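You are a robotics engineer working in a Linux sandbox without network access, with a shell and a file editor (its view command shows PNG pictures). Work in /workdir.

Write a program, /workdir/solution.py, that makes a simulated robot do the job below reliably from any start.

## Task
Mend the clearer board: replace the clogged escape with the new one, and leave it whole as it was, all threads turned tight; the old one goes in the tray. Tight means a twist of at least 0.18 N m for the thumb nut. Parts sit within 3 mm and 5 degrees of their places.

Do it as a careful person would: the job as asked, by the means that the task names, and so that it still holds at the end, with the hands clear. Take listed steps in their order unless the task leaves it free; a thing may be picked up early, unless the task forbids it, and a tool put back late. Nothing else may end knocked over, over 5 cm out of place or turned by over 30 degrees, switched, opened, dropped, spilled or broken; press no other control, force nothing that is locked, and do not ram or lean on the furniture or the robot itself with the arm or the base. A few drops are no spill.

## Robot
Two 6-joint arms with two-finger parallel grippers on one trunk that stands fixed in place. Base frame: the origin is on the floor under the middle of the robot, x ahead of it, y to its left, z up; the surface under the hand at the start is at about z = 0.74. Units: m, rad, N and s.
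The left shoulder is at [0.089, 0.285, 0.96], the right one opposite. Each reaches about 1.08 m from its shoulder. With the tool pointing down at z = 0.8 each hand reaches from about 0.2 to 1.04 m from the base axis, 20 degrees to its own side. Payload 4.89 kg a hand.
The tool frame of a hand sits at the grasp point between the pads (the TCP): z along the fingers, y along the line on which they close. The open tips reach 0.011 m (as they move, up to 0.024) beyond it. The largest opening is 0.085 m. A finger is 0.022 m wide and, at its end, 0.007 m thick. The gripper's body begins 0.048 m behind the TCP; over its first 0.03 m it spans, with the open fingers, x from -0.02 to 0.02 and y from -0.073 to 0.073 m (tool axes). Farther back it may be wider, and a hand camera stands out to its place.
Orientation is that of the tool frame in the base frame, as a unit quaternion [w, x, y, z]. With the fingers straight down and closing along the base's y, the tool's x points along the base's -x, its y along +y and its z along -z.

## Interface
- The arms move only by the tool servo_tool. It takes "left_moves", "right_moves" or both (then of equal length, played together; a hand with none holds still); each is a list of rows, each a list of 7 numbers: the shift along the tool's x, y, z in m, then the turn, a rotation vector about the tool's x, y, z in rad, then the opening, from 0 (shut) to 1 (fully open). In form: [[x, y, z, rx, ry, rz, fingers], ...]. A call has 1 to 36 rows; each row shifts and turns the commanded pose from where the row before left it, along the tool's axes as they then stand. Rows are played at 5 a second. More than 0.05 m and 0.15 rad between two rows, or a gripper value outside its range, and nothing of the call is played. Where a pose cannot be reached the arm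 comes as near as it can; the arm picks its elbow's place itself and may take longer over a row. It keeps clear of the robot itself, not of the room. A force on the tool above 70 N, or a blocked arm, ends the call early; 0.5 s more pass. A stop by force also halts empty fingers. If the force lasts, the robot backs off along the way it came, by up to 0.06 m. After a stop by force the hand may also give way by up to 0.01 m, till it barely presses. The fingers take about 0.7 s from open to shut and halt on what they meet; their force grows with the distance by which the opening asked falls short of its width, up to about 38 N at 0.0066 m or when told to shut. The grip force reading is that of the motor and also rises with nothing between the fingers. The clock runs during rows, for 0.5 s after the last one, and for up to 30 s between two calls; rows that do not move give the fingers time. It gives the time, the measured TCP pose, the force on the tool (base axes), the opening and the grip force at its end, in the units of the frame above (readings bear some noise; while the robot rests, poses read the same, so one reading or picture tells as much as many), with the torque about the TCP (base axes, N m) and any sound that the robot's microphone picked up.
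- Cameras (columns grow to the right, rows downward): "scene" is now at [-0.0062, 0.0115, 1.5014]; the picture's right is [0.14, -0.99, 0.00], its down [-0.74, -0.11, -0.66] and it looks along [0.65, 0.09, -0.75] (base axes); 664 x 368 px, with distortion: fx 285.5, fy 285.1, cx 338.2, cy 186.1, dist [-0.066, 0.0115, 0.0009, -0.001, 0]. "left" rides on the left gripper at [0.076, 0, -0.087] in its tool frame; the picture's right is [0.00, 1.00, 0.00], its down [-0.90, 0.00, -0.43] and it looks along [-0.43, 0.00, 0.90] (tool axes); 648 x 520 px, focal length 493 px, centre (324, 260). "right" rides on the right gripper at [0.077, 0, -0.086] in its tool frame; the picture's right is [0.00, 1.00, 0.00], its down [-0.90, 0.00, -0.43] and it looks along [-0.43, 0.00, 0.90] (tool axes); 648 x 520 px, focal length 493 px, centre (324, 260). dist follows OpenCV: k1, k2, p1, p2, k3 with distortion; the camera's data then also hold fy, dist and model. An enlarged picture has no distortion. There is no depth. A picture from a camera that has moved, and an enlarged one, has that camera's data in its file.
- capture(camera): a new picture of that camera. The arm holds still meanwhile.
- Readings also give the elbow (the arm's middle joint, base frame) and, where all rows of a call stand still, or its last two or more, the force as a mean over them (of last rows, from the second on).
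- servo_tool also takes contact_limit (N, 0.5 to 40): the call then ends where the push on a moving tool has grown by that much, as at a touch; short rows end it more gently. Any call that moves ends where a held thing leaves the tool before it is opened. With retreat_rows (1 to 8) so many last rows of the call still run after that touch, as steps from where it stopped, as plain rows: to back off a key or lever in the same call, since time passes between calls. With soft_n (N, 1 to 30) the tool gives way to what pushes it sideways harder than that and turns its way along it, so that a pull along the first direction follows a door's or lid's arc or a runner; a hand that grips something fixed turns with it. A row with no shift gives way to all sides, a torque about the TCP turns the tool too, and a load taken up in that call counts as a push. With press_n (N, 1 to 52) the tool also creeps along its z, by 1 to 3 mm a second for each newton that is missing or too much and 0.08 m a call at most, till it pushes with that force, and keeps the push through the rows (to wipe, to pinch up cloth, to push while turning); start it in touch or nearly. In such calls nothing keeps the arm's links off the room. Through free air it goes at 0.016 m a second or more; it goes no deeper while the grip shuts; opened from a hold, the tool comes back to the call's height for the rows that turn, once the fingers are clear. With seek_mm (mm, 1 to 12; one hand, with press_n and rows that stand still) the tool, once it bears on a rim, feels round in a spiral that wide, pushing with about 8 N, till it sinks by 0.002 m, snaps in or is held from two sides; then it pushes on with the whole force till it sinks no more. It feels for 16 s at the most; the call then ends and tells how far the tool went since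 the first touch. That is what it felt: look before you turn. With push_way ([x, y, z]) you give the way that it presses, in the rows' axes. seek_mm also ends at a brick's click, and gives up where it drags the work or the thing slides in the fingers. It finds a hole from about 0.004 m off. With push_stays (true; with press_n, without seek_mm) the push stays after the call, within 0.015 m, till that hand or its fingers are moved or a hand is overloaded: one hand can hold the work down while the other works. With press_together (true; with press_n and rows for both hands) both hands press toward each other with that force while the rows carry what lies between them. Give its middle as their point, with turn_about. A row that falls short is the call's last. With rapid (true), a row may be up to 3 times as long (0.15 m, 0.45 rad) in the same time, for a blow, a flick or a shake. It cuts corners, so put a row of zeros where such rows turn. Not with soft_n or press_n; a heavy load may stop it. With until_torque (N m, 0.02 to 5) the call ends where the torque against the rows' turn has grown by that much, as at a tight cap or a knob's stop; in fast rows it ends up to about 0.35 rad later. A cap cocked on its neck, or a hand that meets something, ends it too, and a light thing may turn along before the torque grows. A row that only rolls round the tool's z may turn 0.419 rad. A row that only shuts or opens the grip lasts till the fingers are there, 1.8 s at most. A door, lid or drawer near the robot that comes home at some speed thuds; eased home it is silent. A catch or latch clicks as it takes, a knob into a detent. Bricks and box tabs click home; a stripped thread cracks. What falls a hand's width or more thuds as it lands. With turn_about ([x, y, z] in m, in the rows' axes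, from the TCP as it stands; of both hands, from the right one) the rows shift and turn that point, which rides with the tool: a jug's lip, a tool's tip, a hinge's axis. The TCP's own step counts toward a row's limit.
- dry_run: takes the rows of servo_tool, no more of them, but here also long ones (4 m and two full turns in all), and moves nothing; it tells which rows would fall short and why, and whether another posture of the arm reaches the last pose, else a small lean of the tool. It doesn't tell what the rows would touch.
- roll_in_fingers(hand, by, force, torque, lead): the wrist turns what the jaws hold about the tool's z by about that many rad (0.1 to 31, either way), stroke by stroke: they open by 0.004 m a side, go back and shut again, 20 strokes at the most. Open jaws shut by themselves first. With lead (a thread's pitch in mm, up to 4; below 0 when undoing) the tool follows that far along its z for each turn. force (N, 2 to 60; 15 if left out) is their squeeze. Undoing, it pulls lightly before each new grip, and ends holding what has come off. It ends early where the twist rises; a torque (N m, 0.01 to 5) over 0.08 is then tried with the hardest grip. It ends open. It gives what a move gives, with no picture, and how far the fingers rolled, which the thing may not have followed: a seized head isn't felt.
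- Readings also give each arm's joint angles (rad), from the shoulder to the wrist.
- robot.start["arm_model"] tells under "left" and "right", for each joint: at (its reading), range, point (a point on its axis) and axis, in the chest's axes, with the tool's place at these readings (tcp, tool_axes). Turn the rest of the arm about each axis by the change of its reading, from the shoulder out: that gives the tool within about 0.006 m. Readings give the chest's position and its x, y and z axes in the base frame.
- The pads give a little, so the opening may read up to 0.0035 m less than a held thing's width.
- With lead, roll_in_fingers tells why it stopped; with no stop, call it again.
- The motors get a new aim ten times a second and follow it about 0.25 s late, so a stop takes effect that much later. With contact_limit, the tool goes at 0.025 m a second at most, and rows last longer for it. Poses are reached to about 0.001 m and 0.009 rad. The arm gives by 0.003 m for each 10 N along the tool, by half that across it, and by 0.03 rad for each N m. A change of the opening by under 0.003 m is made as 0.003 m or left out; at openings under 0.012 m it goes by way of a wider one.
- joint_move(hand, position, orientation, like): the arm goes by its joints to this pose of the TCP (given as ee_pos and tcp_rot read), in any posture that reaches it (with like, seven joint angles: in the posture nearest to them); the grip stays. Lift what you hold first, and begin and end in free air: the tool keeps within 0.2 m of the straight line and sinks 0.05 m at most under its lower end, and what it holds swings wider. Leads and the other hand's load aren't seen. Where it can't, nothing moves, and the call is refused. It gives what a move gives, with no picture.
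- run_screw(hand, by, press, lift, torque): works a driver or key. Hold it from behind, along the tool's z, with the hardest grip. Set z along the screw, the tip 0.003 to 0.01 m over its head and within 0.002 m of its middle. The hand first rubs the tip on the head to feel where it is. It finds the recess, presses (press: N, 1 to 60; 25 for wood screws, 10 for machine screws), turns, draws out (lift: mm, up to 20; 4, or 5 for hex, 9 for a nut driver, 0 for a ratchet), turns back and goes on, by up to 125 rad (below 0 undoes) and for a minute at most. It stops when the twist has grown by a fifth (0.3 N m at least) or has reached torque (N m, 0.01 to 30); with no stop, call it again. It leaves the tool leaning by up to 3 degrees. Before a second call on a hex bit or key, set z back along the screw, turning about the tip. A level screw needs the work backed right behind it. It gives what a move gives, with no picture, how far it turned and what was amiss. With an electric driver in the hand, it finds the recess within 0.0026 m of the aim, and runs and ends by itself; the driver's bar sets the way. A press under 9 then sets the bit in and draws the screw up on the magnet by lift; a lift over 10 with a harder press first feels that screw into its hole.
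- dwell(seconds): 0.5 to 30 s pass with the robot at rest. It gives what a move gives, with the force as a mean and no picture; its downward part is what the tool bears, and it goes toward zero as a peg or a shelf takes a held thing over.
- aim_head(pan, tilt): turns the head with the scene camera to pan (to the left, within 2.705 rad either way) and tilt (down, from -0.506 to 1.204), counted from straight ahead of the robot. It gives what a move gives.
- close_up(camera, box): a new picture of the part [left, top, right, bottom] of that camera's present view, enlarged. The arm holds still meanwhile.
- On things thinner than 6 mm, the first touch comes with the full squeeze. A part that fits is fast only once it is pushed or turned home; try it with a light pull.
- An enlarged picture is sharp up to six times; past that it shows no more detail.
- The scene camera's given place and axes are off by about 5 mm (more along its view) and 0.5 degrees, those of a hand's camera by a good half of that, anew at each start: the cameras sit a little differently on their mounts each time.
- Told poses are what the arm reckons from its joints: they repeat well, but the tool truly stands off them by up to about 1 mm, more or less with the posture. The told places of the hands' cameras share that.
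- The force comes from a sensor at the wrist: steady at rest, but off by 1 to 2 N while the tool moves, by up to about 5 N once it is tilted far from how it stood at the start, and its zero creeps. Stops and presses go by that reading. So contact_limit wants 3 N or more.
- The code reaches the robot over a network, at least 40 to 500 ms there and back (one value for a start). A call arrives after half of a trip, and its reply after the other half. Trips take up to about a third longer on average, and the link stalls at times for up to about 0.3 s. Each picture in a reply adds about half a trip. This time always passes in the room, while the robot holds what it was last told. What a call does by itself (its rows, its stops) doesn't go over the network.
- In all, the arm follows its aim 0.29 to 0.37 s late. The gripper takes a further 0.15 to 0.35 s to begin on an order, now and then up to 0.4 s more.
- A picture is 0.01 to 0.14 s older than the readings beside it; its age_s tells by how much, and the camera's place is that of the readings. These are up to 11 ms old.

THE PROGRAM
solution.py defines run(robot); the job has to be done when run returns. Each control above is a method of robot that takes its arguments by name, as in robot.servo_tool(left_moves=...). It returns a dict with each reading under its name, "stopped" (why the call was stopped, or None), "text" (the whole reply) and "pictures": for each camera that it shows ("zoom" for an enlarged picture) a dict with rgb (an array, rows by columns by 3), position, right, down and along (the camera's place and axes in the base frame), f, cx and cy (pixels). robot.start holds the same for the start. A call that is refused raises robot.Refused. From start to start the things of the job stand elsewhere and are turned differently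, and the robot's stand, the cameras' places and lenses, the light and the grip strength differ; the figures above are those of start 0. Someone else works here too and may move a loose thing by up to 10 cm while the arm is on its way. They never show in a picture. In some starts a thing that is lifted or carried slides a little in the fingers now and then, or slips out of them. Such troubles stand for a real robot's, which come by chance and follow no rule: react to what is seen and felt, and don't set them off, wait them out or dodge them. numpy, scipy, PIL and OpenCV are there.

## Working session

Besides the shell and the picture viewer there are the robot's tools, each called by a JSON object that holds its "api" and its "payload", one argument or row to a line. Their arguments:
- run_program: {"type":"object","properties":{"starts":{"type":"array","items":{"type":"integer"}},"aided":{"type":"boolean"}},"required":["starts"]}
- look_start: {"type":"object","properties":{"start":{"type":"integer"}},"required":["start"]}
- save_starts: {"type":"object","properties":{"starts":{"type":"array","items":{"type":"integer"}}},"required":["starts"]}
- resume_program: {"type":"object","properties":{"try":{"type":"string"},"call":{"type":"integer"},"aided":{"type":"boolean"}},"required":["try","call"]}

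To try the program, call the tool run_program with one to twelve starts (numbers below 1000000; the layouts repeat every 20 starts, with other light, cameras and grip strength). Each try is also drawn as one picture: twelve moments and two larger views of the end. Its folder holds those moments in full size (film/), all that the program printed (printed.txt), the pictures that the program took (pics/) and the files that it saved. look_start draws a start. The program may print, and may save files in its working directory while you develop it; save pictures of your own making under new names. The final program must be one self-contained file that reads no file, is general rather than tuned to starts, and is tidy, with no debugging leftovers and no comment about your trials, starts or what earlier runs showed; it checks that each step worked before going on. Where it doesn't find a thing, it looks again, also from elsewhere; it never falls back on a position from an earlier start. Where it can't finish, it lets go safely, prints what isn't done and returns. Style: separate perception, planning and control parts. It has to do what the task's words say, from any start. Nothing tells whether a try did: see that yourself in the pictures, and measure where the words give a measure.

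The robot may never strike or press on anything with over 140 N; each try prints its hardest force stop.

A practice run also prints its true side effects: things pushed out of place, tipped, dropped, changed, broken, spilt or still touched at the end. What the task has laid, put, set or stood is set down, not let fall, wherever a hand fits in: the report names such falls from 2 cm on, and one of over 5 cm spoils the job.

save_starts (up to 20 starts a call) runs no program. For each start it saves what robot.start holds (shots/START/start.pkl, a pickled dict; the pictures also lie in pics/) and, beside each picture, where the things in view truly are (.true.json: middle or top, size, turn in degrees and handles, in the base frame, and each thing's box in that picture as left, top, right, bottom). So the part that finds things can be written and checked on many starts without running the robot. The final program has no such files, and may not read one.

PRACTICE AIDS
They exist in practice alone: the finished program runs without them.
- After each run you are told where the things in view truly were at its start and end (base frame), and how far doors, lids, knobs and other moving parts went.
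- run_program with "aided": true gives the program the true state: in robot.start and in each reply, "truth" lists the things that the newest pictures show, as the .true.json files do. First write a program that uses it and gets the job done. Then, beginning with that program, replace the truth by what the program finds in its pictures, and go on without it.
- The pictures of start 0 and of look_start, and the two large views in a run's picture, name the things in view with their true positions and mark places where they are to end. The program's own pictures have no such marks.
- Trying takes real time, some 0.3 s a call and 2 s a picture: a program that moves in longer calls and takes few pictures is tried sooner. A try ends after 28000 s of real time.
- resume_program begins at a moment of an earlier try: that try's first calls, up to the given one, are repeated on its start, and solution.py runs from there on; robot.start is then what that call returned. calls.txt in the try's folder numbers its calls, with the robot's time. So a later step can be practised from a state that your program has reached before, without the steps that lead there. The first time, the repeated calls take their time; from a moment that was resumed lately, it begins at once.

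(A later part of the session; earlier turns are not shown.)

```bash
cd /workdir; cmp solution.py final_v5.py && echo same; wc -l src/*.py; cat src/a_head.py src/e_planning.py
```

```text
same
  108 src/a_head.py
  271 src/b_perception.py
  106 src/c_dots.py
   93 src/d_parts.py
  198 src/e_planning.py
  237 src/f_control.py
  511 src/g_job.py
 1524 total
"""Mend the clearer board: swap its clogged escape for the new one.

The left hand undoes both thumb nuts and lays them and the cover on the board's
floor, the right hand sets the clogged escape down in the tray, and the left
hand then fits the new escape, the cover and the nuts and turns the nuts tight.
Whenever a nut is hard to turn, the right hand holds the board down.

Poses are 4 x 4 matrices in the base frame. A part's own frame lies in the
middle of its top face, with x along its length and z up. Units: m, rad, N.
"""
import cv2
import numpy as np
from numpy.linalg import inv, norm
from scipy.optimize import least_squares
from scipy.spatial import cKDTree
from scipy.spatial.transform import Rotation

# ---------------------------------------------------------------- dimensions

TABLE = 0.74
FLOOR = TABLE + 0.014           # the board's floor, on which the escape lies
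FRAME_TOP = FLOOR + 0.010
COVER_TOP = FLOOR + 0.018
STUD_TOP = FLOOR + 0.028
HANDLE_TOP = FLOOR + 0.033
THREAD_START = STUD_TOP - 0.004
TRAY_FLOOR = TABLE + 0.004
TRAY_RIM = TABLE + 0.032
STUD_SPAN = 0.1
LEAD = 0.001 / (2 * np.pi)      # the thread's advance per radian
NUT_HEIGHT, HEAD_HEIGHT = 0.015, 0.010
NUT_RADIUS, BOSS_RADIUS = 0.013, 0.008
TIPS = 0.024                    # how far the fingers reach beyond the tool's frame

# ------------------------------------------------------------------ geometry


def frame(x=0.0, y=0.0, z=0.0, yaw=0.0):
    """A level pose."""
    return motion([x, y, z, 0.0, 0.0, yaw])


def motion(step):
    """The pose given by a shift and a rotation vector."""
    pose = np.eye(4)
    pose[:3, :3] = Rotation.from_rotvec(step[3:]).as_matrix()
    pose[:3, 3] = step[:3]
    return pose


def step_of(pose):
    """The shift and the rotation vector of a pose."""
    return np.r_[pose[:3, 3], Rotation.from_matrix(pose[:3, :3]).as_rotvec()]


def apply(pose, points):
    return np.asarray(points) @ pose[:3, :3].T + pose[:3, 3]


def wrap(angle, period=2 * np.pi):
    return (angle + period / 2) % period - period / 2


def yaw_of(pose):
    return np.arctan2(-pose[0, 1], pose[1, 1])


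def tilt_of(pose):
    """How far z is from plumb, be it up or down."""
    return np.arccos(min(1.0, abs(pose[2, 2])))


def levelled(pose, z=None):
    """A pose without its tilt, at another height if one is given."""
    return frame(*pose[:2, 3], pose[2, 3] if z is None else z, yaw_of(pose))


def raised(pose, by):
    return frame(z=by) @ pose


def gap(first, second):
    """The level distance between two poses."""
    return norm(first[:2, 3] - second[:2, 3])


def pitched(angle):
    """A turn that tips z toward x."""
    return motion([0, 0, 0, 0, angle, 0])


def head_middle(tilt):
    """How high the middle of a tilted nut's head lies over what the nut rests on."""
    return max(NUT_RADIUS * np.sin(tilt) + HEAD_HEIGHT / 2 * abs(np.cos(tilt)),
               BOSS_RADIUS * np.sin(tilt) + (NUT_HEIGHT - HEAD_HEIGHT / 2) * np.cos(tilt))


def tipped(tilt):
    """The pose of a nut that is tipped toward x, in the frame that it would have there if upright."""
    return frame(z=head_middle(tilt) - NUT_HEIGHT) @ pitched(tilt) @ frame(z=HEAD_HEIGHT / 2)


def untipped(pose):
    """The reverse: that frame, and the nut's tilt."""
    tilt = np.arccos(np.clip(pose[2, 2], -1, 1))
    return frame(*pose[:3, 3], np.arctan2(pose[1, 2], pose[0, 2])) @ pitched(tilt) @ inv(tipped(tilt)), tilt


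# ------------------------------------------------------------------ planning

OVER_STUDS = STUD_TOP + 0.009   # the underside of a carried part: just clear, so that it cannot fall far
OVER_RIMS = TRAY_RIM + 0.008
HOVER = 0.84                    # the empty hand passes over all that lies on the board
CRUISE = 1.05                   # ... and over all that stands on the table
SURFACES = (FLOOR, COVER_TOP, TABLE, STUD_TOP - 0.003, FRAME_TOP, TABLE + 0.006)    # what a part may lie on
DOWN = np.diag([-1.0, 1.0, -1.0, 1.0])                      # the tool with its fingers straight down
CORNER = frame(-0.22, 0.105, FRAME_TOP - FLOOR, -0.55)      # where on its frame the board is held down
STAND = frame(0.165, 0.05, NUT_HEIGHT)                      # where on the board a tipped nut is stood up
LEAN = np.pi / 3                                            # how far the hand leans for that


class Thing:
    """Something to be found: its edges, how much of them must show, and where it was last seen."""

    def __init__(self, name, edges, support, height):
        self.name, self.edges, self.support, self.height = name, edges, support, height
        self.round = not edges.period
        self.pose = None
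        self.fallen = False

    def stances(self, pose, leaning):
        """The planes to look for it on, where it is not known how it lies."""
        return [levelled(pose, TABLE + self.height)]


class Part(Thing):
    """A thing to be handled, with the way to grasp it and its place of rest on the board."""

    def __init__(self, name, edges, support, height, width, squeeze, grasp, rest, sight_line):
        super().__init__(name, edges, support, height)
        self.width, self.squeeze = width, squeeze
        self.least_width = width
        self.nominal = self.grasp = grasp @ DOWN    # the tool's pose in the part's frame
        self.rest = raised(rest, height)            # its pose in the board's frame when laid aside
        self.sight_line = sight_line                # how far ahead and aside it is held to show a stud
        self.threaded = False

    def stances(self, pose, leaning):
        level = [levelled(pose, surface + self.height) for surface in SURFACES]
        return [lean for plane in level for lean in leanings(plane)] if leaning else level


class Nut(Part):
    """A thumb nut. Its pose is always upright; tilt tells how far it is really tipped toward x."""

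    def __init__(self, name, along):
        super().__init__(name, NUT_EDGES, 0.5, NUT_HEIGHT, width=0.0255, squeeze=0.0,
                         grasp=frame(z=0.012), rest=frame(along, -0.062), sight_line=(0.03, 0.045))
        self.least_width = NUT_HEIGHT
        self.tilt = 0.0

    @property
    def upright(self):
        return self.tilt < 0.15

    @property
    def on_side(self):
        return np.sin(self.tilt) > 0.15


def make_escape(name, support):
    return Part(name, ESCAPE_EDGES, support, height=0.016, width=0.052, squeeze=0.047,
                grasp=frame(z=0.007), rest=frame(-0.11, 0.045), sight_line=(0.01, 0))


def make_cover():
    return Part("cover", COVER_EDGES, 0.7, height=0.002, width=0.012, squeeze=0.0,
                grasp=frame(z=0.027, yaw=np.pi / 2), rest=frame(0.11, 0.06), sight_line=(0.035, 0))


def turned_for(part, pose, heading):
    """Among a symmetric part's equal poses, the one whose grasp points nearest to a heading."""
    turn = heading - yaw_of(pose @ part.grasp)
    return pose @ frame(yaw=turn if part.round else turn - wrap(turn, np.pi))


def viewpoint(target, height, heading, aside=0.0):
    """The tool's pose that shows a target clear of the fingers."""
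    return frame(*target[:3, 3], heading) @ frame(0.045 - 0.36 * height, aside, height) @ DOWN


def search_spots(board, last):
    """Places to look from above: the last known one, then the nearest along the table."""
    spots = [frame(x, y) @ board for x in (-0.08, 0.08) for y in np.arange(-3, 4) * 0.15]
    return [last] + sorted(spots, key=lambda spot: gap(spot, last))[:7]


def calibration_poses(cover, heading):
    """Views of the cover that shift, turn and lean enough to tell how a camera is mounted."""
    middle = frame(*cover[:3, 3], heading)
    steps = ([0, 0.06, 0.15, 0, 0, 0], [0, -0.06, 0.15, 0, 0, 0], [0, 0, 0.08, 0, 0, 1.2],
             [0, 0, 0.08, 0, 0, -1.2], [0, -0.027, 0.075, 0.35, 0, 0], [0, 0.027, 0.075, -0.35, 0, 0],
             [-0.027, 0, 0.075, 0, -0.35, 0], [0.02, 0, 0.06, 0, 0, 0])
    return [middle @ motion(step) @ DOWN for step in steps]


def empty_route(start, target, shoulder):
    """Up, across and down; a long way leads over everything, within the arm's reach."""
    height = max(start[2, 3], target[2, 3], CRUISE if gap(start, target) > 0.25 else HOVER)
    route = [raised(pose, height - pose[2, 3]) for pose in (start, target)]
    for pose in route if height > HOVER + 0.1 else ():
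        out = pose[:2, 3] - shoulder
        pose[:2, 3] = shoulder + out * min(1.0, 0.85 / norm(out))
    return route + [target]


def studs_of(board):
    """The tips of the left and the right stud."""
    return [board @ frame(along, 0, STUD_TOP - FLOOR) for along in (STUD_SPAN / 2, -STUD_SPAN / 2)]


def board_from(left_stud, right_stud):
    """The board's pose: the middle of its floor, with x toward the left stud."""
    a, b = left_stud[:2, 3], right_stud[:2, 3]
    return frame(*(a + b) / 2, FLOOR, np.arctan2(*(a - b)[::-1]))


def board_like(pose):
    """The board's pose from that of something that lies along it, about its middle."""
    return frame(*pose[:2, 3], FLOOR, np.pi / 2 + wrap(yaw_of(pose) - np.pi / 2, np.pi))


def within(pose, points, half_length, half_width):
    """Which points lie over a rectangle round a pose."""
    return np.all(np.abs(apply(inv(pose), points)[..., :2]) < [half_length, half_width], axis=-1)


def on_board(board, pose):
    return within(board, pose[:3, 3], 0.21, 0.095)


def in_tray(tray, escape):
    """Whether an escape lies within the tray's walls and under its rim."""
    corners = apply(escape, [[x, y, 0] for x in (0.085, -0.085) for y in (0.026, -0.026)])
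    return within(tray, corners, 0.112, 0.057).all() and corners[:, 2].max() < TRAY_RIM - 0.005


def clearance(board, pose):
    """How high the underside of a carried part passes over a place."""
    return OVER_STUDS if on_board(board, pose) else OVER_RIMS


def ground(board, nut, points):
    """How high the whole board, and a nut beside or on it, stand at some points."""
    blocks = [(board, 0.23, 0.115, FRAME_TOP), (board, 0.21, 0.095, FLOOR),
              (board, 0.085, 0.026, COVER_TOP), (board, 0.006, 0.024, HANDLE_TOP),
              *[(stud, 0.003, 0.003, STUD_TOP) for stud in studs_of(board)],
              (nut, NUT_RADIUS, NUT_RADIUS, nut[2, 3])]
    heights = np.full(len(points), TABLE)
    for pose, half_length, half_width, top in blocks:
        heights[within(pose, points, half_length, half_width)] = top
    return heights


def nut_grasp(board, nut, other, heading):
    """The tool's pose round a loose nut: where the fingers get deepest, as near a heading as may be."""
    middle = nut.pose[2, 3] - NUT_HEIGHT + head_middle(nut.tilt)
    fingers = np.array([(x, side * y, 2 * max(y - 0.025, 0)) for x in np.linspace(-0.012, 0.012, 7)
                        for y in np.linspace(0.0145, 0.042, 12) for side in (1, -1)])

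    def tips(spot):
        under = ground(board, other.pose, apply(spot, fingers)) - fingers[:, 2]
        return max(middle - 0.007, under.max() + 0.0015)

    turns = sorted(np.arange(-6, 6) * np.pi / 12, key=abs)
    if nut.on_side:
        turns = [wrap(yaw_of(nut.pose) + turn - heading, np.pi) for turn in turns[:1] + turns[::-1]]
    spot = min((frame(*nut.pose[:2, 3], 0, heading + turn) @ frame(shift)
                for shift in (0, 0.004, -0.004, 0.008, -0.008) for turn in turns), key=tips)
    return raised(spot, tips(spot) + TIPS) @ DOWN


def righting(nut, yaw):
    """The tool's poses round a tipped nut, before and after turning it up by a right angle at most."""
    tilt = max(nut.tilt - np.pi / 2, 0.0)
    before, after = (frame(*nut.pose[:2, 3], FLOOR + head_middle(angle), yaw) for angle in (nut.tilt, tilt))
    inward = 0.0035     # how far behind the tips the nut's middle lies; their corners just clear the floor
    across = (head_middle(nut.tilt) - 0.001 - inward * np.cos(LEAN)) / np.sin(LEAN) - 0.011
    tool = DOWN @ frame(-across, 0, inward - TIPS)
    return before @ pitched(LEAN) @ tool, after @ pitched(LEAN - nut.tilt + tilt) @ tool


def loaded_route(board, part, start, target):
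    """A carried part's poses from over its start to over its target, by way of the board's ends."""
    def over(pose):
        return levelled(pose, clearance(board, pose) + part.height)

    if on_board(board, start) == on_board(board, target):
        return [over(start), over(target)]
    inner, outer = (start, target) if on_board(board, start) else (target, start)
    side = np.sign((inv(board) @ outer)[0, 3])
    gates = [frame(*(board @ frame(side * along))[:3, 3], yaw_of(inner)) for along in (0.15, 0.3)]
    route = [over(pose) for pose in (inner, *gates, outer)]
    return route if inner is start else route[::-1]
```

```bash
cd /workdir; cat src/f_control.py
```

```text
# ------------------------------------------------------------------- control


class Setback(Exception):
    """A step went wrong in a way that another attempt may put right."""


class Unfinished(Exception):
    """The job cannot be completed."""


def zoomed(robot, camera, view, point, half):
    """An enlarged picture that reaches half to either side of a point."""
    wide = np.clip(half * view.scale(point), view.size[0] / 12, view.size[0] / 2)
    corner = wide * view.size / view.size[0]
    middle = np.clip(view.project(point), corner, view.size - corner)
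    box = [int(round(v)) for v in (*(middle - corner), *(middle + corner))]
    return robot.close_up(camera=camera, box=box)["pictures"]["zoom"]


class Head:
    """The scene camera."""

    def __init__(self, robot):
        self.robot = robot

    def search(self, thing, allowed=None):
        """The likeliest rough pose of a thing anywhere on the table, or None."""
        best, most = None, 0.45
        for pan in (0.0, -0.45, 0.45):
            self.robot.aim_head(pan=pan, tilt=0.88)
            whole = View(self.robot.capture(camera="scene")["pictures"]["scene"])
            table, tried = frame(0.6, 0, TABLE + thing.height), []
            for rough, support in find_outline(whole, thing.edges, [table], 0.65, count=8, allowed=allowed):
                if support < 0.3 or any(gap(rough, other) < 0.04 for other in tried):
                    continue
                tried.append(rough)
                near = View(zoomed(self.robot, "scene", whole, rough[:3, 3], 2.2 * thing.edges.radius))
                for pose, support in find_outline(near, thing.edges, [rough], 0.05, allowed=allowed):
                    if support > most:
                        best, most = pose, support
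                if most > 0.8:
                    return best
        return best


class Hand:
    """One arm with its gripper and camera."""

    FULL = 0.085
    SWING = 2.85    # how far the wrist is turned either way

    def __init__(self, robot, side):
        self.robot, self.side = robot, side
        self.sign = 1 if side == "left" else -1
        self.mount = np.eye(4)      # the camera's true pose in its told one
        self.level = np.zeros(3)    # added to the camera's told places
        self.offset = np.zeros(3)   # added to the tool's told places
        self.brass = None           # the nuts' tint as this camera sees it
        self.load = None
        self.idle = np.zeros(2)     # the upward force and the twist that the empty hand reads
        self.read(robot.start)
        self.aim, self.opening = self.pose, min(self.width, self.FULL)
        self.picture = robot.start["pictures"][side]
        self.camera = inv(self.pose) @ View(self.picture).told
        self.shoulder = np.array(robot.start["arm_model"][side]["point"][0][:2])
        self.home = frame(0.5, 0.6 * self.sign, CRUISE) @ DOWN

    def read(self, reply):
        """Take on the readings of a reply."""
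        w, x, y, z = reply[self.side + "_tcp_rot"]
        told = motion(np.r_[reply[self.side + "_ee_pos"], Rotation.from_quat([x, y, z, w]).as_rotvec()])
        self.pose = frame(*self.offset) @ told
        self.width = reply[self.side + "_grip_width"]
        self.strain = np.array([reply[self.side + "_ft_force"][2], reply[self.side + "_ft_torque"][2]])
        joints = self.sign * np.array(reply[self.side + "_joint angles"])
        self.wound = joints[-1]     # grows as the tool turns anticlockwise, seen from above
        self.bearing = joints[0]

    @property
    def heading(self):
        """The tool's yaw, counted on past half a turn."""
        rough = self.wound - self.bearing
        return rough + wrap(yaw_of(self.aim) - rough)

    @property
    def pull(self):
        """How hard the hand pulls upward at what it holds."""
        return self.idle[0] - self.strain[0]

    @property
    def twist(self):
        """How hard the hand turns what it holds, clockwise from above."""
        return self.strain[1] - self.idle[1]

    def adjust(self, mount, offset, rise):
        """Take on a calibration that makes the tool's and the camera's places agree with the table."""
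        shift = frame(*offset + [0, 0, rise])
        self.mount = mount
        self.level[2] += rise
        self.offset += shift[:3, 3]
        self.pose, self.aim = shift @ self.pose, shift @ self.aim

    def play(self, steps, **options):
        """Play steps of the tool. Tells whether they were cut short."""
        for first in range(0, len(steps), 36):
            part = steps[first:first + 36]
            rows = [[*map(float, step), self.opening / self.FULL] for step in part]
            reply = self.robot.servo_tool(**{self.side + "_moves": rows}, **options)
            self.read(reply)
            if reply["stopped"] or "press_n" in options:
                self.aim = self.pose
                return bool(reply["stopped"])
            for step in part:
                self.aim = self.aim @ motion(step)
        return False

    def steps_through(self, poses, pace, turn):
        """Steps in straight lines through poses; the tool never turns by way of the back."""
        steps, start, heading = [], self.aim, self.heading
        for end in poses:
            swing = yaw_of(end) - heading
            if abs(wrap(swing)) < 0.1:
                swing = wrap(swing)
            upright = frame(yaw=-heading) @ start
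            lean = step_of(inv(upright) @ frame(yaw=-yaw_of(end)) @ end)[3:]
            shift = end[:3, 3] - start[:3, 3]
            count = int(max(norm(shift) / pace, (abs(swing) + norm(lean)) / turn)) + 1
            origin = start[:3, 3]
            for share in np.arange(1, count + 1) / count:
                pose = frame(yaw=heading + share * swing) @ upright @ motion(np.r_[0, 0, 0, share * lean])
                pose[:3, 3] = origin + share * shift
                steps.append(step_of(inv(start) @ pose))
                start = pose
            steps.append(np.zeros(6))
            heading += swing
        return steps

    def glide(self, poses, pace=0.045):
        """Go through poses, and take on where the tool has got to. Tells whether that was cut short."""
        stopped = self.play(self.steps_through(poses, pace, 0.14))
        miss = step_of(inv(self.aim) @ self.pose)
        small = norm(miss[:3]) < 0.002 and norm(miss[3:]) < 0.02
        self.aim = self.aim @ motion(0.3 * miss) if small else self.pose
        return stopped

    def move(self, *poses, pace=0.045, exact=True):
        """Go through poses in free air, and make sure that it worked."""
        stopped = self.glide(poses, pace)
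        self.check_load()
        if stopped or (exact and norm(self.pose[:3, 3] - poses[-1][:3, 3]) > 0.01):
            raise Setback(f"the {self.side} hand did not get where it was sent")

    def travel(self, target, exact=True):
        self.move(*empty_route(self.aim, target, self.shoulder), exact=exact)

    def go_home(self):
        if norm(self.pose[:3, 3] - self.home[:3, 3]) > 0.02:
            self.glide(empty_route(self.aim, self.home, self.shoulder))

    def rise(self, by):
        self.move(raised(self.aim, by), pace=0.01)

    def feel_to(self, target, limit=4.0, pace=0.002):
        """Go slowly toward a pose. Tells whether something was touched on the way."""
        touched = self.play(self.steps_through([target], pace, 0.05), contact_limit=limit)
        self.check_load()
        return touched

    def press(self, target, force):
        """Bring the shut fingers down at a pose and leave them pressing there."""
        self.set_fingers(0.0)
        self.travel(raised(target, 0.02))
        if not self.feel_to(raised(target, -0.008)) or abs((self.pose - target)[2, 3]) > 0.005:
            raise Setback(f"the {self.side} hand found nothing to press on")
        self.play([np.zeros(6)] * 8, press_n=force, push_stays=True)

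    def roll(self, angle, lead=0.0, pace=0.41, **options):
        """Turn about the tool's axis, anticlockwise from above, rising by lead for each radian."""
        count = int(abs(angle) / pace) + 1
        stopped = self.play([np.array([0, 0, -lead, 0, 0, -1]) * angle / count] * count, **options)
        self.check_load()
        return stopped

    def nudge(self, up):
        """A short step up or down, and time to settle."""
        self.play([np.array([0, 0, -up, 0, 0, 0])] + [np.zeros(6)] * 2)
        self.check_load()

    def wind(self, wound, height):
        """Turn the empty hand's wrist to an angle, and set its height anew."""
        angle = wound - self.wound
        count = int(abs(angle) / 0.41) + 1
        self.play([np.array([0, 0, self.pose[2, 3] - height, 0, 0, -angle]) / count] * count)
        self.aim = self.pose

    def set_fingers(self, opening):
        if opening != self.opening:
            self.opening = opening
            self.play([np.zeros(6)])

    def close_on(self, part):
        self.idle = self.strain
        self.set_fingers(part.squeeze)
        self.load = part
        self.check_load()

    def let_go(self):
        part, self.load = self.load, None
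        part.grasp, part.threaded = part.nominal, False
        self.set_fingers(min(max(part.width, self.width) + 0.012, self.FULL))

    def put_down(self):
        """Lower what is held until it bears, wherever that is, and let go."""
        if self.width > self.opening + 0.002:
            self.play(self.steps_through([raised(self.aim, -0.06)], 0.002, 0.05), contact_limit=4.0)
        self.let_go()

    def check_load(self):
        """Make sure by the opening that the part is still held."""
        part = self.load
        if part is not None and not part.least_width - 0.003 < self.width < part.width + 0.003:
            part.pose, part.fallen = self.pose @ inv(part.grasp), True
            self.put_down()
            raise Setback(f"the {part.name} is not between the fingers as it should be")

    def look(self, point=None, half=None):
        """A view from the hand's camera, enlarged round a point if one is given."""
        if point is None:
            picture = self.robot.capture(camera=self.side)["pictures"][self.side]
        else:
            expected = View(self.picture)
            expected.pose = self.pose @ self.camera @ self.mount
            picture = zoomed(self.robot, self.side, expected, point, half)
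        return View({**picture, "position": picture["position"] + self.level}, self.mount)
```

```bash
cd /workdir; cat src/g_job.py
```

```text
# ------------------------------------------------------------------- the job

ATTEMPTS = 8
TIGHT = 0.24        # N m; the least twist that counts as tight, a margin over the 0.18 asked for
FIRM = 0.3          # N m; the twist that is aimed at


class Job:
    """The steps of the repair."""

    def __init__(self, robot):
        self.head = Head(robot)
        self.left, self.right = Hand(robot, "left"), Hand(robot, "right")
        self.rim = Thing("board", BOARD_EDGES, 0.7, FRAME_TOP - TABLE)
        self.tray = Thing("tray", TRAY_EDGES, 0.7, TRAY_RIM - TABLE)
        self.old, self.new = make_escape("clogged escape", 0.45), make_escape("new escape", 0.55)
        self.cover = make_cover()
        self.nuts = [Nut("left nut", 0.06), Nut("right nut", -0.06)]
        self.parts = [self.old, self.new, self.cover, *self.nuts]
        self.board = None

    def steps(self):
        """What is to be done, in its order: a name, the hand, and one attempt at it."""
        left, right = self.left, self.right
        return [("gauging the right hand's camera", right, lambda: self.calibrate(right)),
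                ("gauging the left hand's camera", left, lambda: self.calibrate(left)),
                ("undoing the left nut", left, lambda: self.take_off_nut(left, self.nuts[0])),
                ("undoing the right nut", left, lambda: self.take_off_nut(left, self.nuts[1])),
                ("taking off the cover", left, lambda: self.take_off_cover(left)),
                ("putting the clogged escape in the tray", right, lambda: self.scrap_old(right)),
                ("fitting the new escape", left, lambda: self.fit(left, self.new, FLOOR)),
                ("fitting the cover", left, lambda: self.fit(left, self.cover, FLOOR + self.new.height)),
                ("tightening the left nut", left, lambda: self.fit_nut(left, 0)),
                ("tightening the right nut", left, lambda: self.fit_nut(left, 1))]

    @property
    def ahead(self):
        """The heading across the board, away from the robot."""
        return yaw_of(self.board) - np.pi / 2

    def helper_of(self, hand):
        return self.right if hand is self.left else self.left

    def persist(self, hand, action):
        """Do something until it has worked, tidying up and looking again after each setback."""
        for attempt in range(ATTEMPTS):
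            self.helper_of(hand).go_home()
            try:
                if attempt:
                    self.free_hand(hand)
                    self.find_board(hand)
                return action()
            except Setback as setback:
                print("Setback:", setback)
        raise Unfinished("there were too many setbacks")

    # ---- finding

    def survey(self):
        """Find the board, the new escape and the tray roughly, with the hands out of the way."""
        for hand in (self.left, self.right):
            hand.go_home()
        rim = self.head.search(self.rim)
        if rim is None:
            raise Unfinished("the board is nowhere to be seen")
        self.board = board_like(rim)
        self.old.pose = levelled(self.board, FLOOR + self.old.height)
        for nut, stud in zip(self.nuts, studs_of(self.board)):
            nut.pose = levelled(stud, COVER_TOP + nut.height)
        for thing in (self.new, self.tray):
            thing.pose = self.head.search(thing, self.beside_board)

    def beside_board(self, points):
        return ~within(self.board, points, 0.24, 0.125)

    def place_board(self, pose):
        """Take on a new measure of the board; what lies on it has moved along."""
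        shift = board_like(pose) @ inv(self.board)
        for part in self.parts:
            if part.pose is not None and on_board(self.board, part.pose):
                part.pose = shift @ part.pose
        self.board = board_like(pose)

    def find_board(self, hand):
        """Measure the board anew by its frame."""
        self.rim.pose = levelled(self.board, FRAME_TOP)
        self.place_board(self.locate(hand, self.rim, self.ahead, 0.28))

    def find_seated_cover(self, hand, height):
        """Measure the board anew by the cover that sits on its studs."""
        self.cover.pose = levelled(self.board, COVER_TOP)
        self.place_board(self.locate(hand, self.cover, self.ahead, height))
        self.cover.pose = levelled(self.board, COVER_TOP)

    def calibrate(self, hand):
        """Learn how a hand's camera sits, from the perforations of the fixed cover."""
        self.find_seated_cover(hand, 0.15)
        cover, tools, views = levelled(self.board, COVER_TOP), [], []
        for pose in calibration_poses(cover, self.ahead):
            hand.move(pose, exact=False)
            tools.append(hand.pose)
            views.append(hand.look())
        sightings = [(view, *dots) for view in views if (dots := cover_dots(view, cover)) is not None]
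        if len(sightings) < 6:
            raise Setback("the cover's perforations do not show")
        mount, cover, misfit = fit_mount(sightings, cover)
        if misfit > 1.0:
            raise Setback("the views of the cover disagree")
        hand.adjust(mount, fit_offset(tools, views), COVER_TOP - cover[2, 3])
        self.place_board(cover)
        hand.brass = nut_tint(views, [nut.pose for nut in self.nuts])

    def locate(self, hand, thing, heading, height):
        """Bring the hand over a flat thing and tell its pose as seen from there."""
        for expected in self.guesses(hand, thing):
            for _ in range(3):
                pose = None if expected is None else self.inspect(hand, thing, expected, heading, height)
                if pose is None:
                    break
                turn = wrap(yaw_of(pose) - yaw_of(expected), np.pi)
                if norm(pose[:3, 3] - expected[:3, 3]) < 0.02 and abs(turn) < 0.3:
                    thing.pose, thing.fallen = pose, False
                    return pose
                expected = pose
        raise Setback(f"the {thing.name} is nowhere to be seen")

    def guesses(self, hand, thing):
        """Where a thing may be: at its last place, or where it shows from higher up or to the head."""
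        yield thing.pose
        last = self.board if thing.pose is None else thing.pose
        for number, spot in enumerate(search_spots(self.board, last)):
            hand.travel(viewpoint(levelled(spot, FLOOR), 0.14 + thing.edges.radius, 0.0), exact=False)
            yield self.spot(hand.look(), thing, thing.stances(spot, leaning=False), 0.12, FREE)
            if number == 0:
                hand.go_home()
                yield self.head.search(thing, self.beside_board if thing in (self.tray, self.new) else None)

    def inspect(self, hand, thing, expected, heading, height):
        """Look for a thing from close above a place."""
        if isinstance(thing, Part):
            heading = yaw_of(turned_for(thing, expected, heading) @ thing.nominal)
        hand.travel(viewpoint(expected, height, heading), exact=False)
        view = hand.look()
        pose = None if thing.fallen else self.spot(view, thing, [expected], 0.03, LYING)
        if pose is None:
            pose = self.spot(view, thing, thing.stances(expected, leaning=True), 0.06, FREE)
        return pose

    def twin_of(self, thing):
        """The other part that looks like this one, if there is one."""
        return next((part for part in self.parts if part is not thing and part.edges is thing.edges), None)

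    def spot(self, view, thing, planes, reach, free):
        """A thing's pose in a view, apart from its twin, or None."""
        twin = self.twin_of(thing)
        allowed = None if twin is None or twin.pose is None else lambda points: apart(view, points, twin.pose)
        free = free if isinstance(thing, Part) else LYING
        return sight(view, thing, planes, reach, free=free, allowed=allowed)

    def find_nut(self, hand, nut):
        """Look round for a nut's tint, and measure where it is and how it is tilted."""
        twin = raised(self.twin_of(nut).pose, -HEAD_HEIGHT / 2)
        last = raised(nut.pose, -HEAD_HEIGHT / 2)
        for number, spot in enumerate([last] + search_spots(self.board, last)):
            height = 0.16 if number else 0.085
            hand.travel(viewpoint(levelled(spot, last[2, 3]), height, self.ahead, 0.05), exact=False)
            view = hand.look()
            places = [place for place in nut_places(view, hand.brass, last)
                      if apart(view, place[:3, 3], twin) and within(self.board, place[:3, 3], 0.4, 0.2)]
            for place in places[:3]:
                found = self.inspect_nut(hand, place, self.ahead + (0, 0.8, -0.8)[number % 3])
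                if found is not None and gap(found[0], twin) > 0.012:
                    nut.pose, nut.tilt = found
                    return
        raise Setback(f"the {nut.name} is nowhere to be seen")

    def inspect_nut(self, hand, place, heading):
        """Look for a nut at a place from two sides."""
        views = []
        for aside in (0.05, -0.05):
            hand.travel(viewpoint(place, 0.085, heading, aside), exact=False)
            views.append(hand.look(place[:3, 3], 0.035))
        return nut_between(views, hand.brass, place)

    def find_studs(self, hand, target, which=(0, 1)):
        """Measure the board anew by its studs, looking past the held part."""
        part = hand.load
        tool = levelled(target, OVER_STUDS + part.height) @ part.grasp
        axes = frame(yaw=yaw_of(tool))[:3, :2]
        studs = studs_of(self.board)
        for index in which:
            ahead = (studs[index] - tool)[:3, 3] @ axes[:, 0]
            hand.move(frame(*axes @ np.add(part.sight_line, [ahead, 0])) @ tool, pace=0.025)
            seen = find_circle(hand.look(studs[index][:3, 3], 0.016), STUD_EDGES, studs[index], 0.009)
            if seen is None:
                raise Setback("a stud is not where the board was last seen")
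            shift = frame(*(seen - studs[index])[:2, 3])
            for moved in (0, 1) if index == which[0] else (index,):
                studs[moved] = shift @ studs[moved]
        if abs(gap(*studs) - STUD_SPAN) > 0.001:
            raise Setback("the studs were not seen at their true distance")
        self.place_board(board_from(*studs))

    def check_grasp(self, hand):
        """Measure how the held part sits in the fingers."""
        part = hand.load
        expected = hand.pose @ inv(part.grasp)
        if part.round:
            pose = find_circle(hand.look(expected[:3, 3], 0.016), BORE_EDGES, expected, 0.003)
            if pose is None or gap(pose, expected) > 0.0015:
                raise Setback(f"the {part.name} has slid in the fingers")
        else:
            guesses = [lean for up in (0, -0.005, 0.005, -0.01) for lean in leanings(raised(expected, up))]
            pose = sight(hand.look(), part, guesses, 0.015, 0.1, FREE)
            if pose is None:
                raise Setback(f"the {part.name} is not seen in the fingers")
        part.grasp = inv(pose) @ hand.pose

    # ---- handling

    def reach_round(self, hand, part, goal):
        """Put the open fingers round a part, with the tool at a goal."""
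        hand.set_fingers(part.width + (0.008 if part.round else 0.014))
        hand.move(raised(goal, 0.03))
        if hand.feel_to(goal, pace=0.004) and hand.pose[2, 3] > goal[2, 3] + 0.004:
            raise Setback(f"the fingers met something beside the {part.name}")

    def grasp(self, hand, part, goal):
        self.reach_round(hand, part, goal)
        hand.close_on(part)
        part.grasp = inv(part.pose) @ hand.pose

    def pick(self, hand, part, heading):
        """Take an escape or the cover up, and see how it sits in the fingers."""
        hand.set_fingers(max(hand.opening, part.width + 0.014))
        part.pose = turned_for(part, self.locate(hand, part, heading, 0.08), heading)
        self.grasp(hand, part, part.pose @ part.nominal)
        self.lift(hand)
        try:
            self.check_grasp(hand)
        except Setback:
            hand.put_down()
            raise

    def pick_nut(self, hand, nut):
        """Take a nut up: undo it if it is on a stud, and stand it up first if it has tipped over."""
        hand.set_fingers(max(hand.opening, nut.width + 0.014))
        self.find_seated_cover(hand, 0.08)
        for _ in range(8):
            self.find_nut(hand, nut)
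            stand = self.board @ STAND
            yaw = yaw_of(nut.pose if nut.on_side else stand)
            if nut.tilt < 0.3 and any(gap(nut.pose, stud) < 0.004 for stud in studs_of(self.board)):
                self.unscrew(hand, nut)
            elif not nut.upright and gap(nut.pose, stand) < 0.02 and abs(wrap(yaw - yaw_of(stand))) < 0.35:
                self.turn_up(hand, nut, yaw)
                continue
            else:
                nut.pose = frame(*nut.pose[:3, 3], yaw)
                self.grasp(hand, nut, nut_grasp(self.board, nut, self.twin_of(nut), self.ahead))
            self.lift(hand)
            if nut.upright and norm((inv(nut.grasp) @ nut.nominal)[:3, 3]) < 0.003:
                return
            backward = abs(wrap(yaw_of(stand @ nut.grasp) - self.ahead)) > 2.2
            self.set_down(hand, stand @ frame(yaw=np.pi * backward))
        raise Setback(f"the {nut.name} cannot be stood up")

    def turn_up(self, hand, nut, yaw):
        """Take a tipped nut with the hand leaning, swing the hand over, and set the nut down again."""
        before, after = righting(nut, yaw)
        self.grasp(hand, nut, before)
        hand.move(raised(before, 0.015), raised(after, 0.015))
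        hand.feel_to(raised(after, -0.003), pace=0.0015)
        hand.let_go()
        hand.rise(0.04)

    def lift(self, hand):
        """Raise the held part until it is clear, unless it is held fast."""
        part, start = hand.load, hand.aim
        pose = hand.pose @ inv(part.grasp)
        rise = clearance(self.board, pose) + part.height - pose[2, 3]
        if rise > 0.001 and hand.feel_to(raised(start, rise), limit=5.0, pace=0.005):
            hand.feel_to(start, limit=15.0)
            self.release(hand)
            raise Setback(f"the {part.name} is held fast")

    def carry(self, hand, target):
        """Bring the held part over a place."""
        part = hand.load
        for pose in loaded_route(self.board, part, hand.aim @ inv(part.grasp), target):
            hand.move(pose @ part.grasp, pace=0.025)

    def lower(self, hand, target):
        """Lower the held part toward a pose until it bears."""
        goal = target @ hand.load.grasp
        hand.move(raised(goal, hand.aim[2, 3] - goal[2, 3]))
        hand.feel_to(raised(goal, -0.008), pace=0.0015)

    def bears_at(self, hand, target):
        """Whether the lowered part has come to bear at a pose's height, even if it slid on the way."""
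        def there():
            return abs((hand.pose @ inv(hand.load.grasp) - target)[2, 3]) < 0.002

        if not there():
            self.check_grasp(hand)
        return there()

    def release(self, hand):
        hand.load.pose = hand.pose @ inv(hand.load.grasp)
        hand.let_go()
        hand.rise(0.03)

    def set_down(self, hand, target):
        part = hand.load
        self.carry(hand, target)
        self.lower(hand, target)
        self.release(hand)
        part.pose = levelled(part.pose, target[2, 3])

    def lay_aside(self, hand):
        """Set the held part down at its place of rest on the board's floor."""
        part = hand.load
        heading = self.ahead - (hand.sign * np.pi / 2 if part.edges is ESCAPE_EDGES else 0)
        self.set_down(hand, turned_for(part, self.board @ part.rest, heading))

    def free_hand(self, hand):
        """After a setback: let go of a nut that is on its thread, and set anything else down."""
        if hand.load is None:
            return
        if hand.load.threaded:
            self.release(hand)
        elif tilt_of(hand.aim) > 0.4:
            hand.put_down()
        else:
            self.lift(hand)
            self.lay_aside(hand)

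    def hold_board(self, hand):
        """Have the other hand hold the board down, which would turn along with a tight nut."""
        self.helper_of(hand).press(raised(self.board @ CORNER, TIPS) @ DOWN, 20.0)

    # ---- taking apart

    def take_off_nut(self, hand, nut):
        self.pick_nut(hand, nut)
        self.lay_aside(hand)

    def unscrew(self, hand, nut):
        """Undo a nut stroke by stroke, until it comes away."""
        nut.pose, nut.tilt = turned_for(nut, nut.pose, self.ahead), 0.0
        self.reach_round(hand, nut, nut.pose @ nut.nominal)
        self.hold_board(hand)
        for _ in range(14):
            self.regrip(hand, nut, -hand.SWING)
            self.turn_nut(hand, 2 * hand.SWING)
            self.helper_of(hand).go_home()
            if not self.held_by_thread(hand):
                return
        raise Unfinished(f"the {nut.name} does not come off")

    def regrip(self, hand, nut, wound):
        """Take a fresh hold of a nut on its thread, with the wrist at that angle."""
        if hand.load is not None:
            hand.let_go()
        hand.wind(wound, (nut.pose @ nut.nominal)[2, 3])
        nut.threaded = True
        hand.close_on(nut)

    def turn_nut(self, hand, angle, **options):
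        """Turn the held nut along its thread. Tells whether that was cut short."""
        nut, before = hand.load, hand.wound
        stopped = hand.roll(angle, LEAD, **options)
        underside = nut.pose[2, 3] - nut.height + LEAD * (hand.wound - before)
        nut.pose = levelled(nut.pose, np.clip(underside, COVER_TOP, THREAD_START) + nut.height)
        return stopped

    def held_by_thread(self, hand):
        """Pull lightly at the held nut; if it is fast, come back."""
        hand.load.threaded = False
        for steps in (1, 2, 3):
            hand.nudge(0.002)
            if hand.pull > 3.0:
                hand.load.threaded = True
                hand.nudge(-0.002 * steps)
                return True
        return False

    def take_off_cover(self, hand):
        self.pick(hand, self.cover, self.ahead)
        self.lay_aside(hand)

    def scrap_old(self, hand):
        """Set the clogged escape down in the tray, and see that it lies there."""
        old = self.old
        hand.set_fingers(hand.FULL)
        self.find_tray(hand)
        self.pick(hand, old, self.ahead + np.pi / 2)
        target = turned_for(old, levelled(self.tray.pose, TRAY_FLOOR + old.height), np.pi / 4)
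        self.carry(hand, target)
        self.check_grasp(hand)
        self.lower(hand, target)
        if not self.bears_at(hand, target):
            raise Setback("the tray's floor was not felt")
        self.release(hand)
        self.locate(hand, old, hand.heading, 0.1)
        self.find_tray(hand)
        if not in_tray(self.tray.pose, old.pose):
            raise Setback(f"the {old.name} does not lie in the tray")

    def find_tray(self, hand):
        yaw = 0.0 if self.tray.pose is None else yaw_of(self.tray.pose)
        self.locate(hand, self.tray, wrap(yaw + np.pi / 4, np.pi) + np.pi / 4, 0.18)

    # ---- putting together

    def fit(self, hand, part, underside):
        """Slide the new escape or the cover down over both studs."""
        lengthwise = part is self.new

        def seat():
            heading = self.ahead - lengthwise * np.pi / 2
            return turned_for(part, levelled(self.board, underside + part.height), heading)

        self.pick(hand, part, -np.pi / 4 if lengthwise else self.ahead)
        self.carry(hand, seat())
        for _ in range(3):
            self.find_studs(hand, seat())
            self.check_grasp(hand)
            self.lower(hand, seat())
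            if self.bears_at(hand, seat()):
                break
            self.lift(hand)
        else:
            raise Setback(f"the {part.name} does not slide over the studs")
        self.release(hand)
        if gap(self.locate(hand, part, hand.heading, 0.08), self.board) > 0.003:
            raise Setback(f"the {part.name} does not sit in its place")

    def fit_nut(self, hand, index):
        """Start a nut on its stud and turn it tight."""
        nut = self.nuts[index]

        def over_stud():
            pose = raised(studs_of(self.board)[index], nut.height)
            return turned_for(nut, pose, min(hand.SWING - 0.15 - hand.bearing, 2.9))

        self.pick_nut(hand, nut)
        self.carry(hand, over_stud())
        for _ in range(3):
            self.find_studs(hand, over_stud(), [index])
            self.check_grasp(hand)
            self.lower(hand, over_stud())
            hand.roll(-hand.SWING - hand.wound, pace=0.3, press_n=4)
            if self.held_by_thread(hand):
                break
            self.lift(hand)
        else:
            raise Setback(f"the {nut.name} does not take the thread")
        nut.pose = levelled(over_stud(), THREAD_START + nut.height - 0.001)
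        self.run_down(hand, nut)
        self.release(hand)

    def run_down(self, hand, nut):
        """Turn a started nut, stroke by stroke, until it bears on the cover and is tight."""
        self.regrip(hand, nut, hand.SWING)
        self.hold_board(hand)
        for _ in range(16):
            stopped = self.turn_nut(hand, -hand.SWING - hand.wound, pace=0.3, until_torque=0.1)
            self.regrip(hand, nut, hand.SWING)
            twist = self.tighten(hand) if stopped else 0.0
            if twist > TIGHT:
                if nut.pose[2, 3] > COVER_TOP + nut.height + 0.0015:
                    raise Setback(f"the {nut.name} jams on its thread")
                print(f"The {nut.name} is tight, at {twist:.2f} N m.")
                return
        raise Setback(f"the {nut.name} does not get tight")

    def tighten(self, hand):
        """Turn on in small steps until the nut is firm. Tells the greatest twist that two readings showed."""
        twists = [0.0]
        for _ in range(24):
            self.turn_nut(hand, -0.06)
            twists = sorted([*twists, hand.twist])
            if twists[-2] > FIRM:
                break
        return twists[-2]

    def withdraw(self):
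        """Set down whatever is still held, and take the hands clear."""
        for hand in (self.left, self.right):
            try:
                self.free_hand(hand)
            except Setback:
                if hand.load is not None:
                    hand.put_down()
            hand.go_home()


def run(robot):
    """Do the job; where that fails, tell what is left undone."""
    job = Job(robot)
    steps = job.steps()
    try:
        job.survey()
        while steps:
            print(steps[0][0])
            job.persist(*steps[0][1:])
            steps.pop(0)
    except (Unfinished, Setback, robot.Refused) as trouble:
        print(f"Stopped, as {trouble}. Not done: {', '.join(step[0] for step in steps)}.")
    job.withdraw()
```

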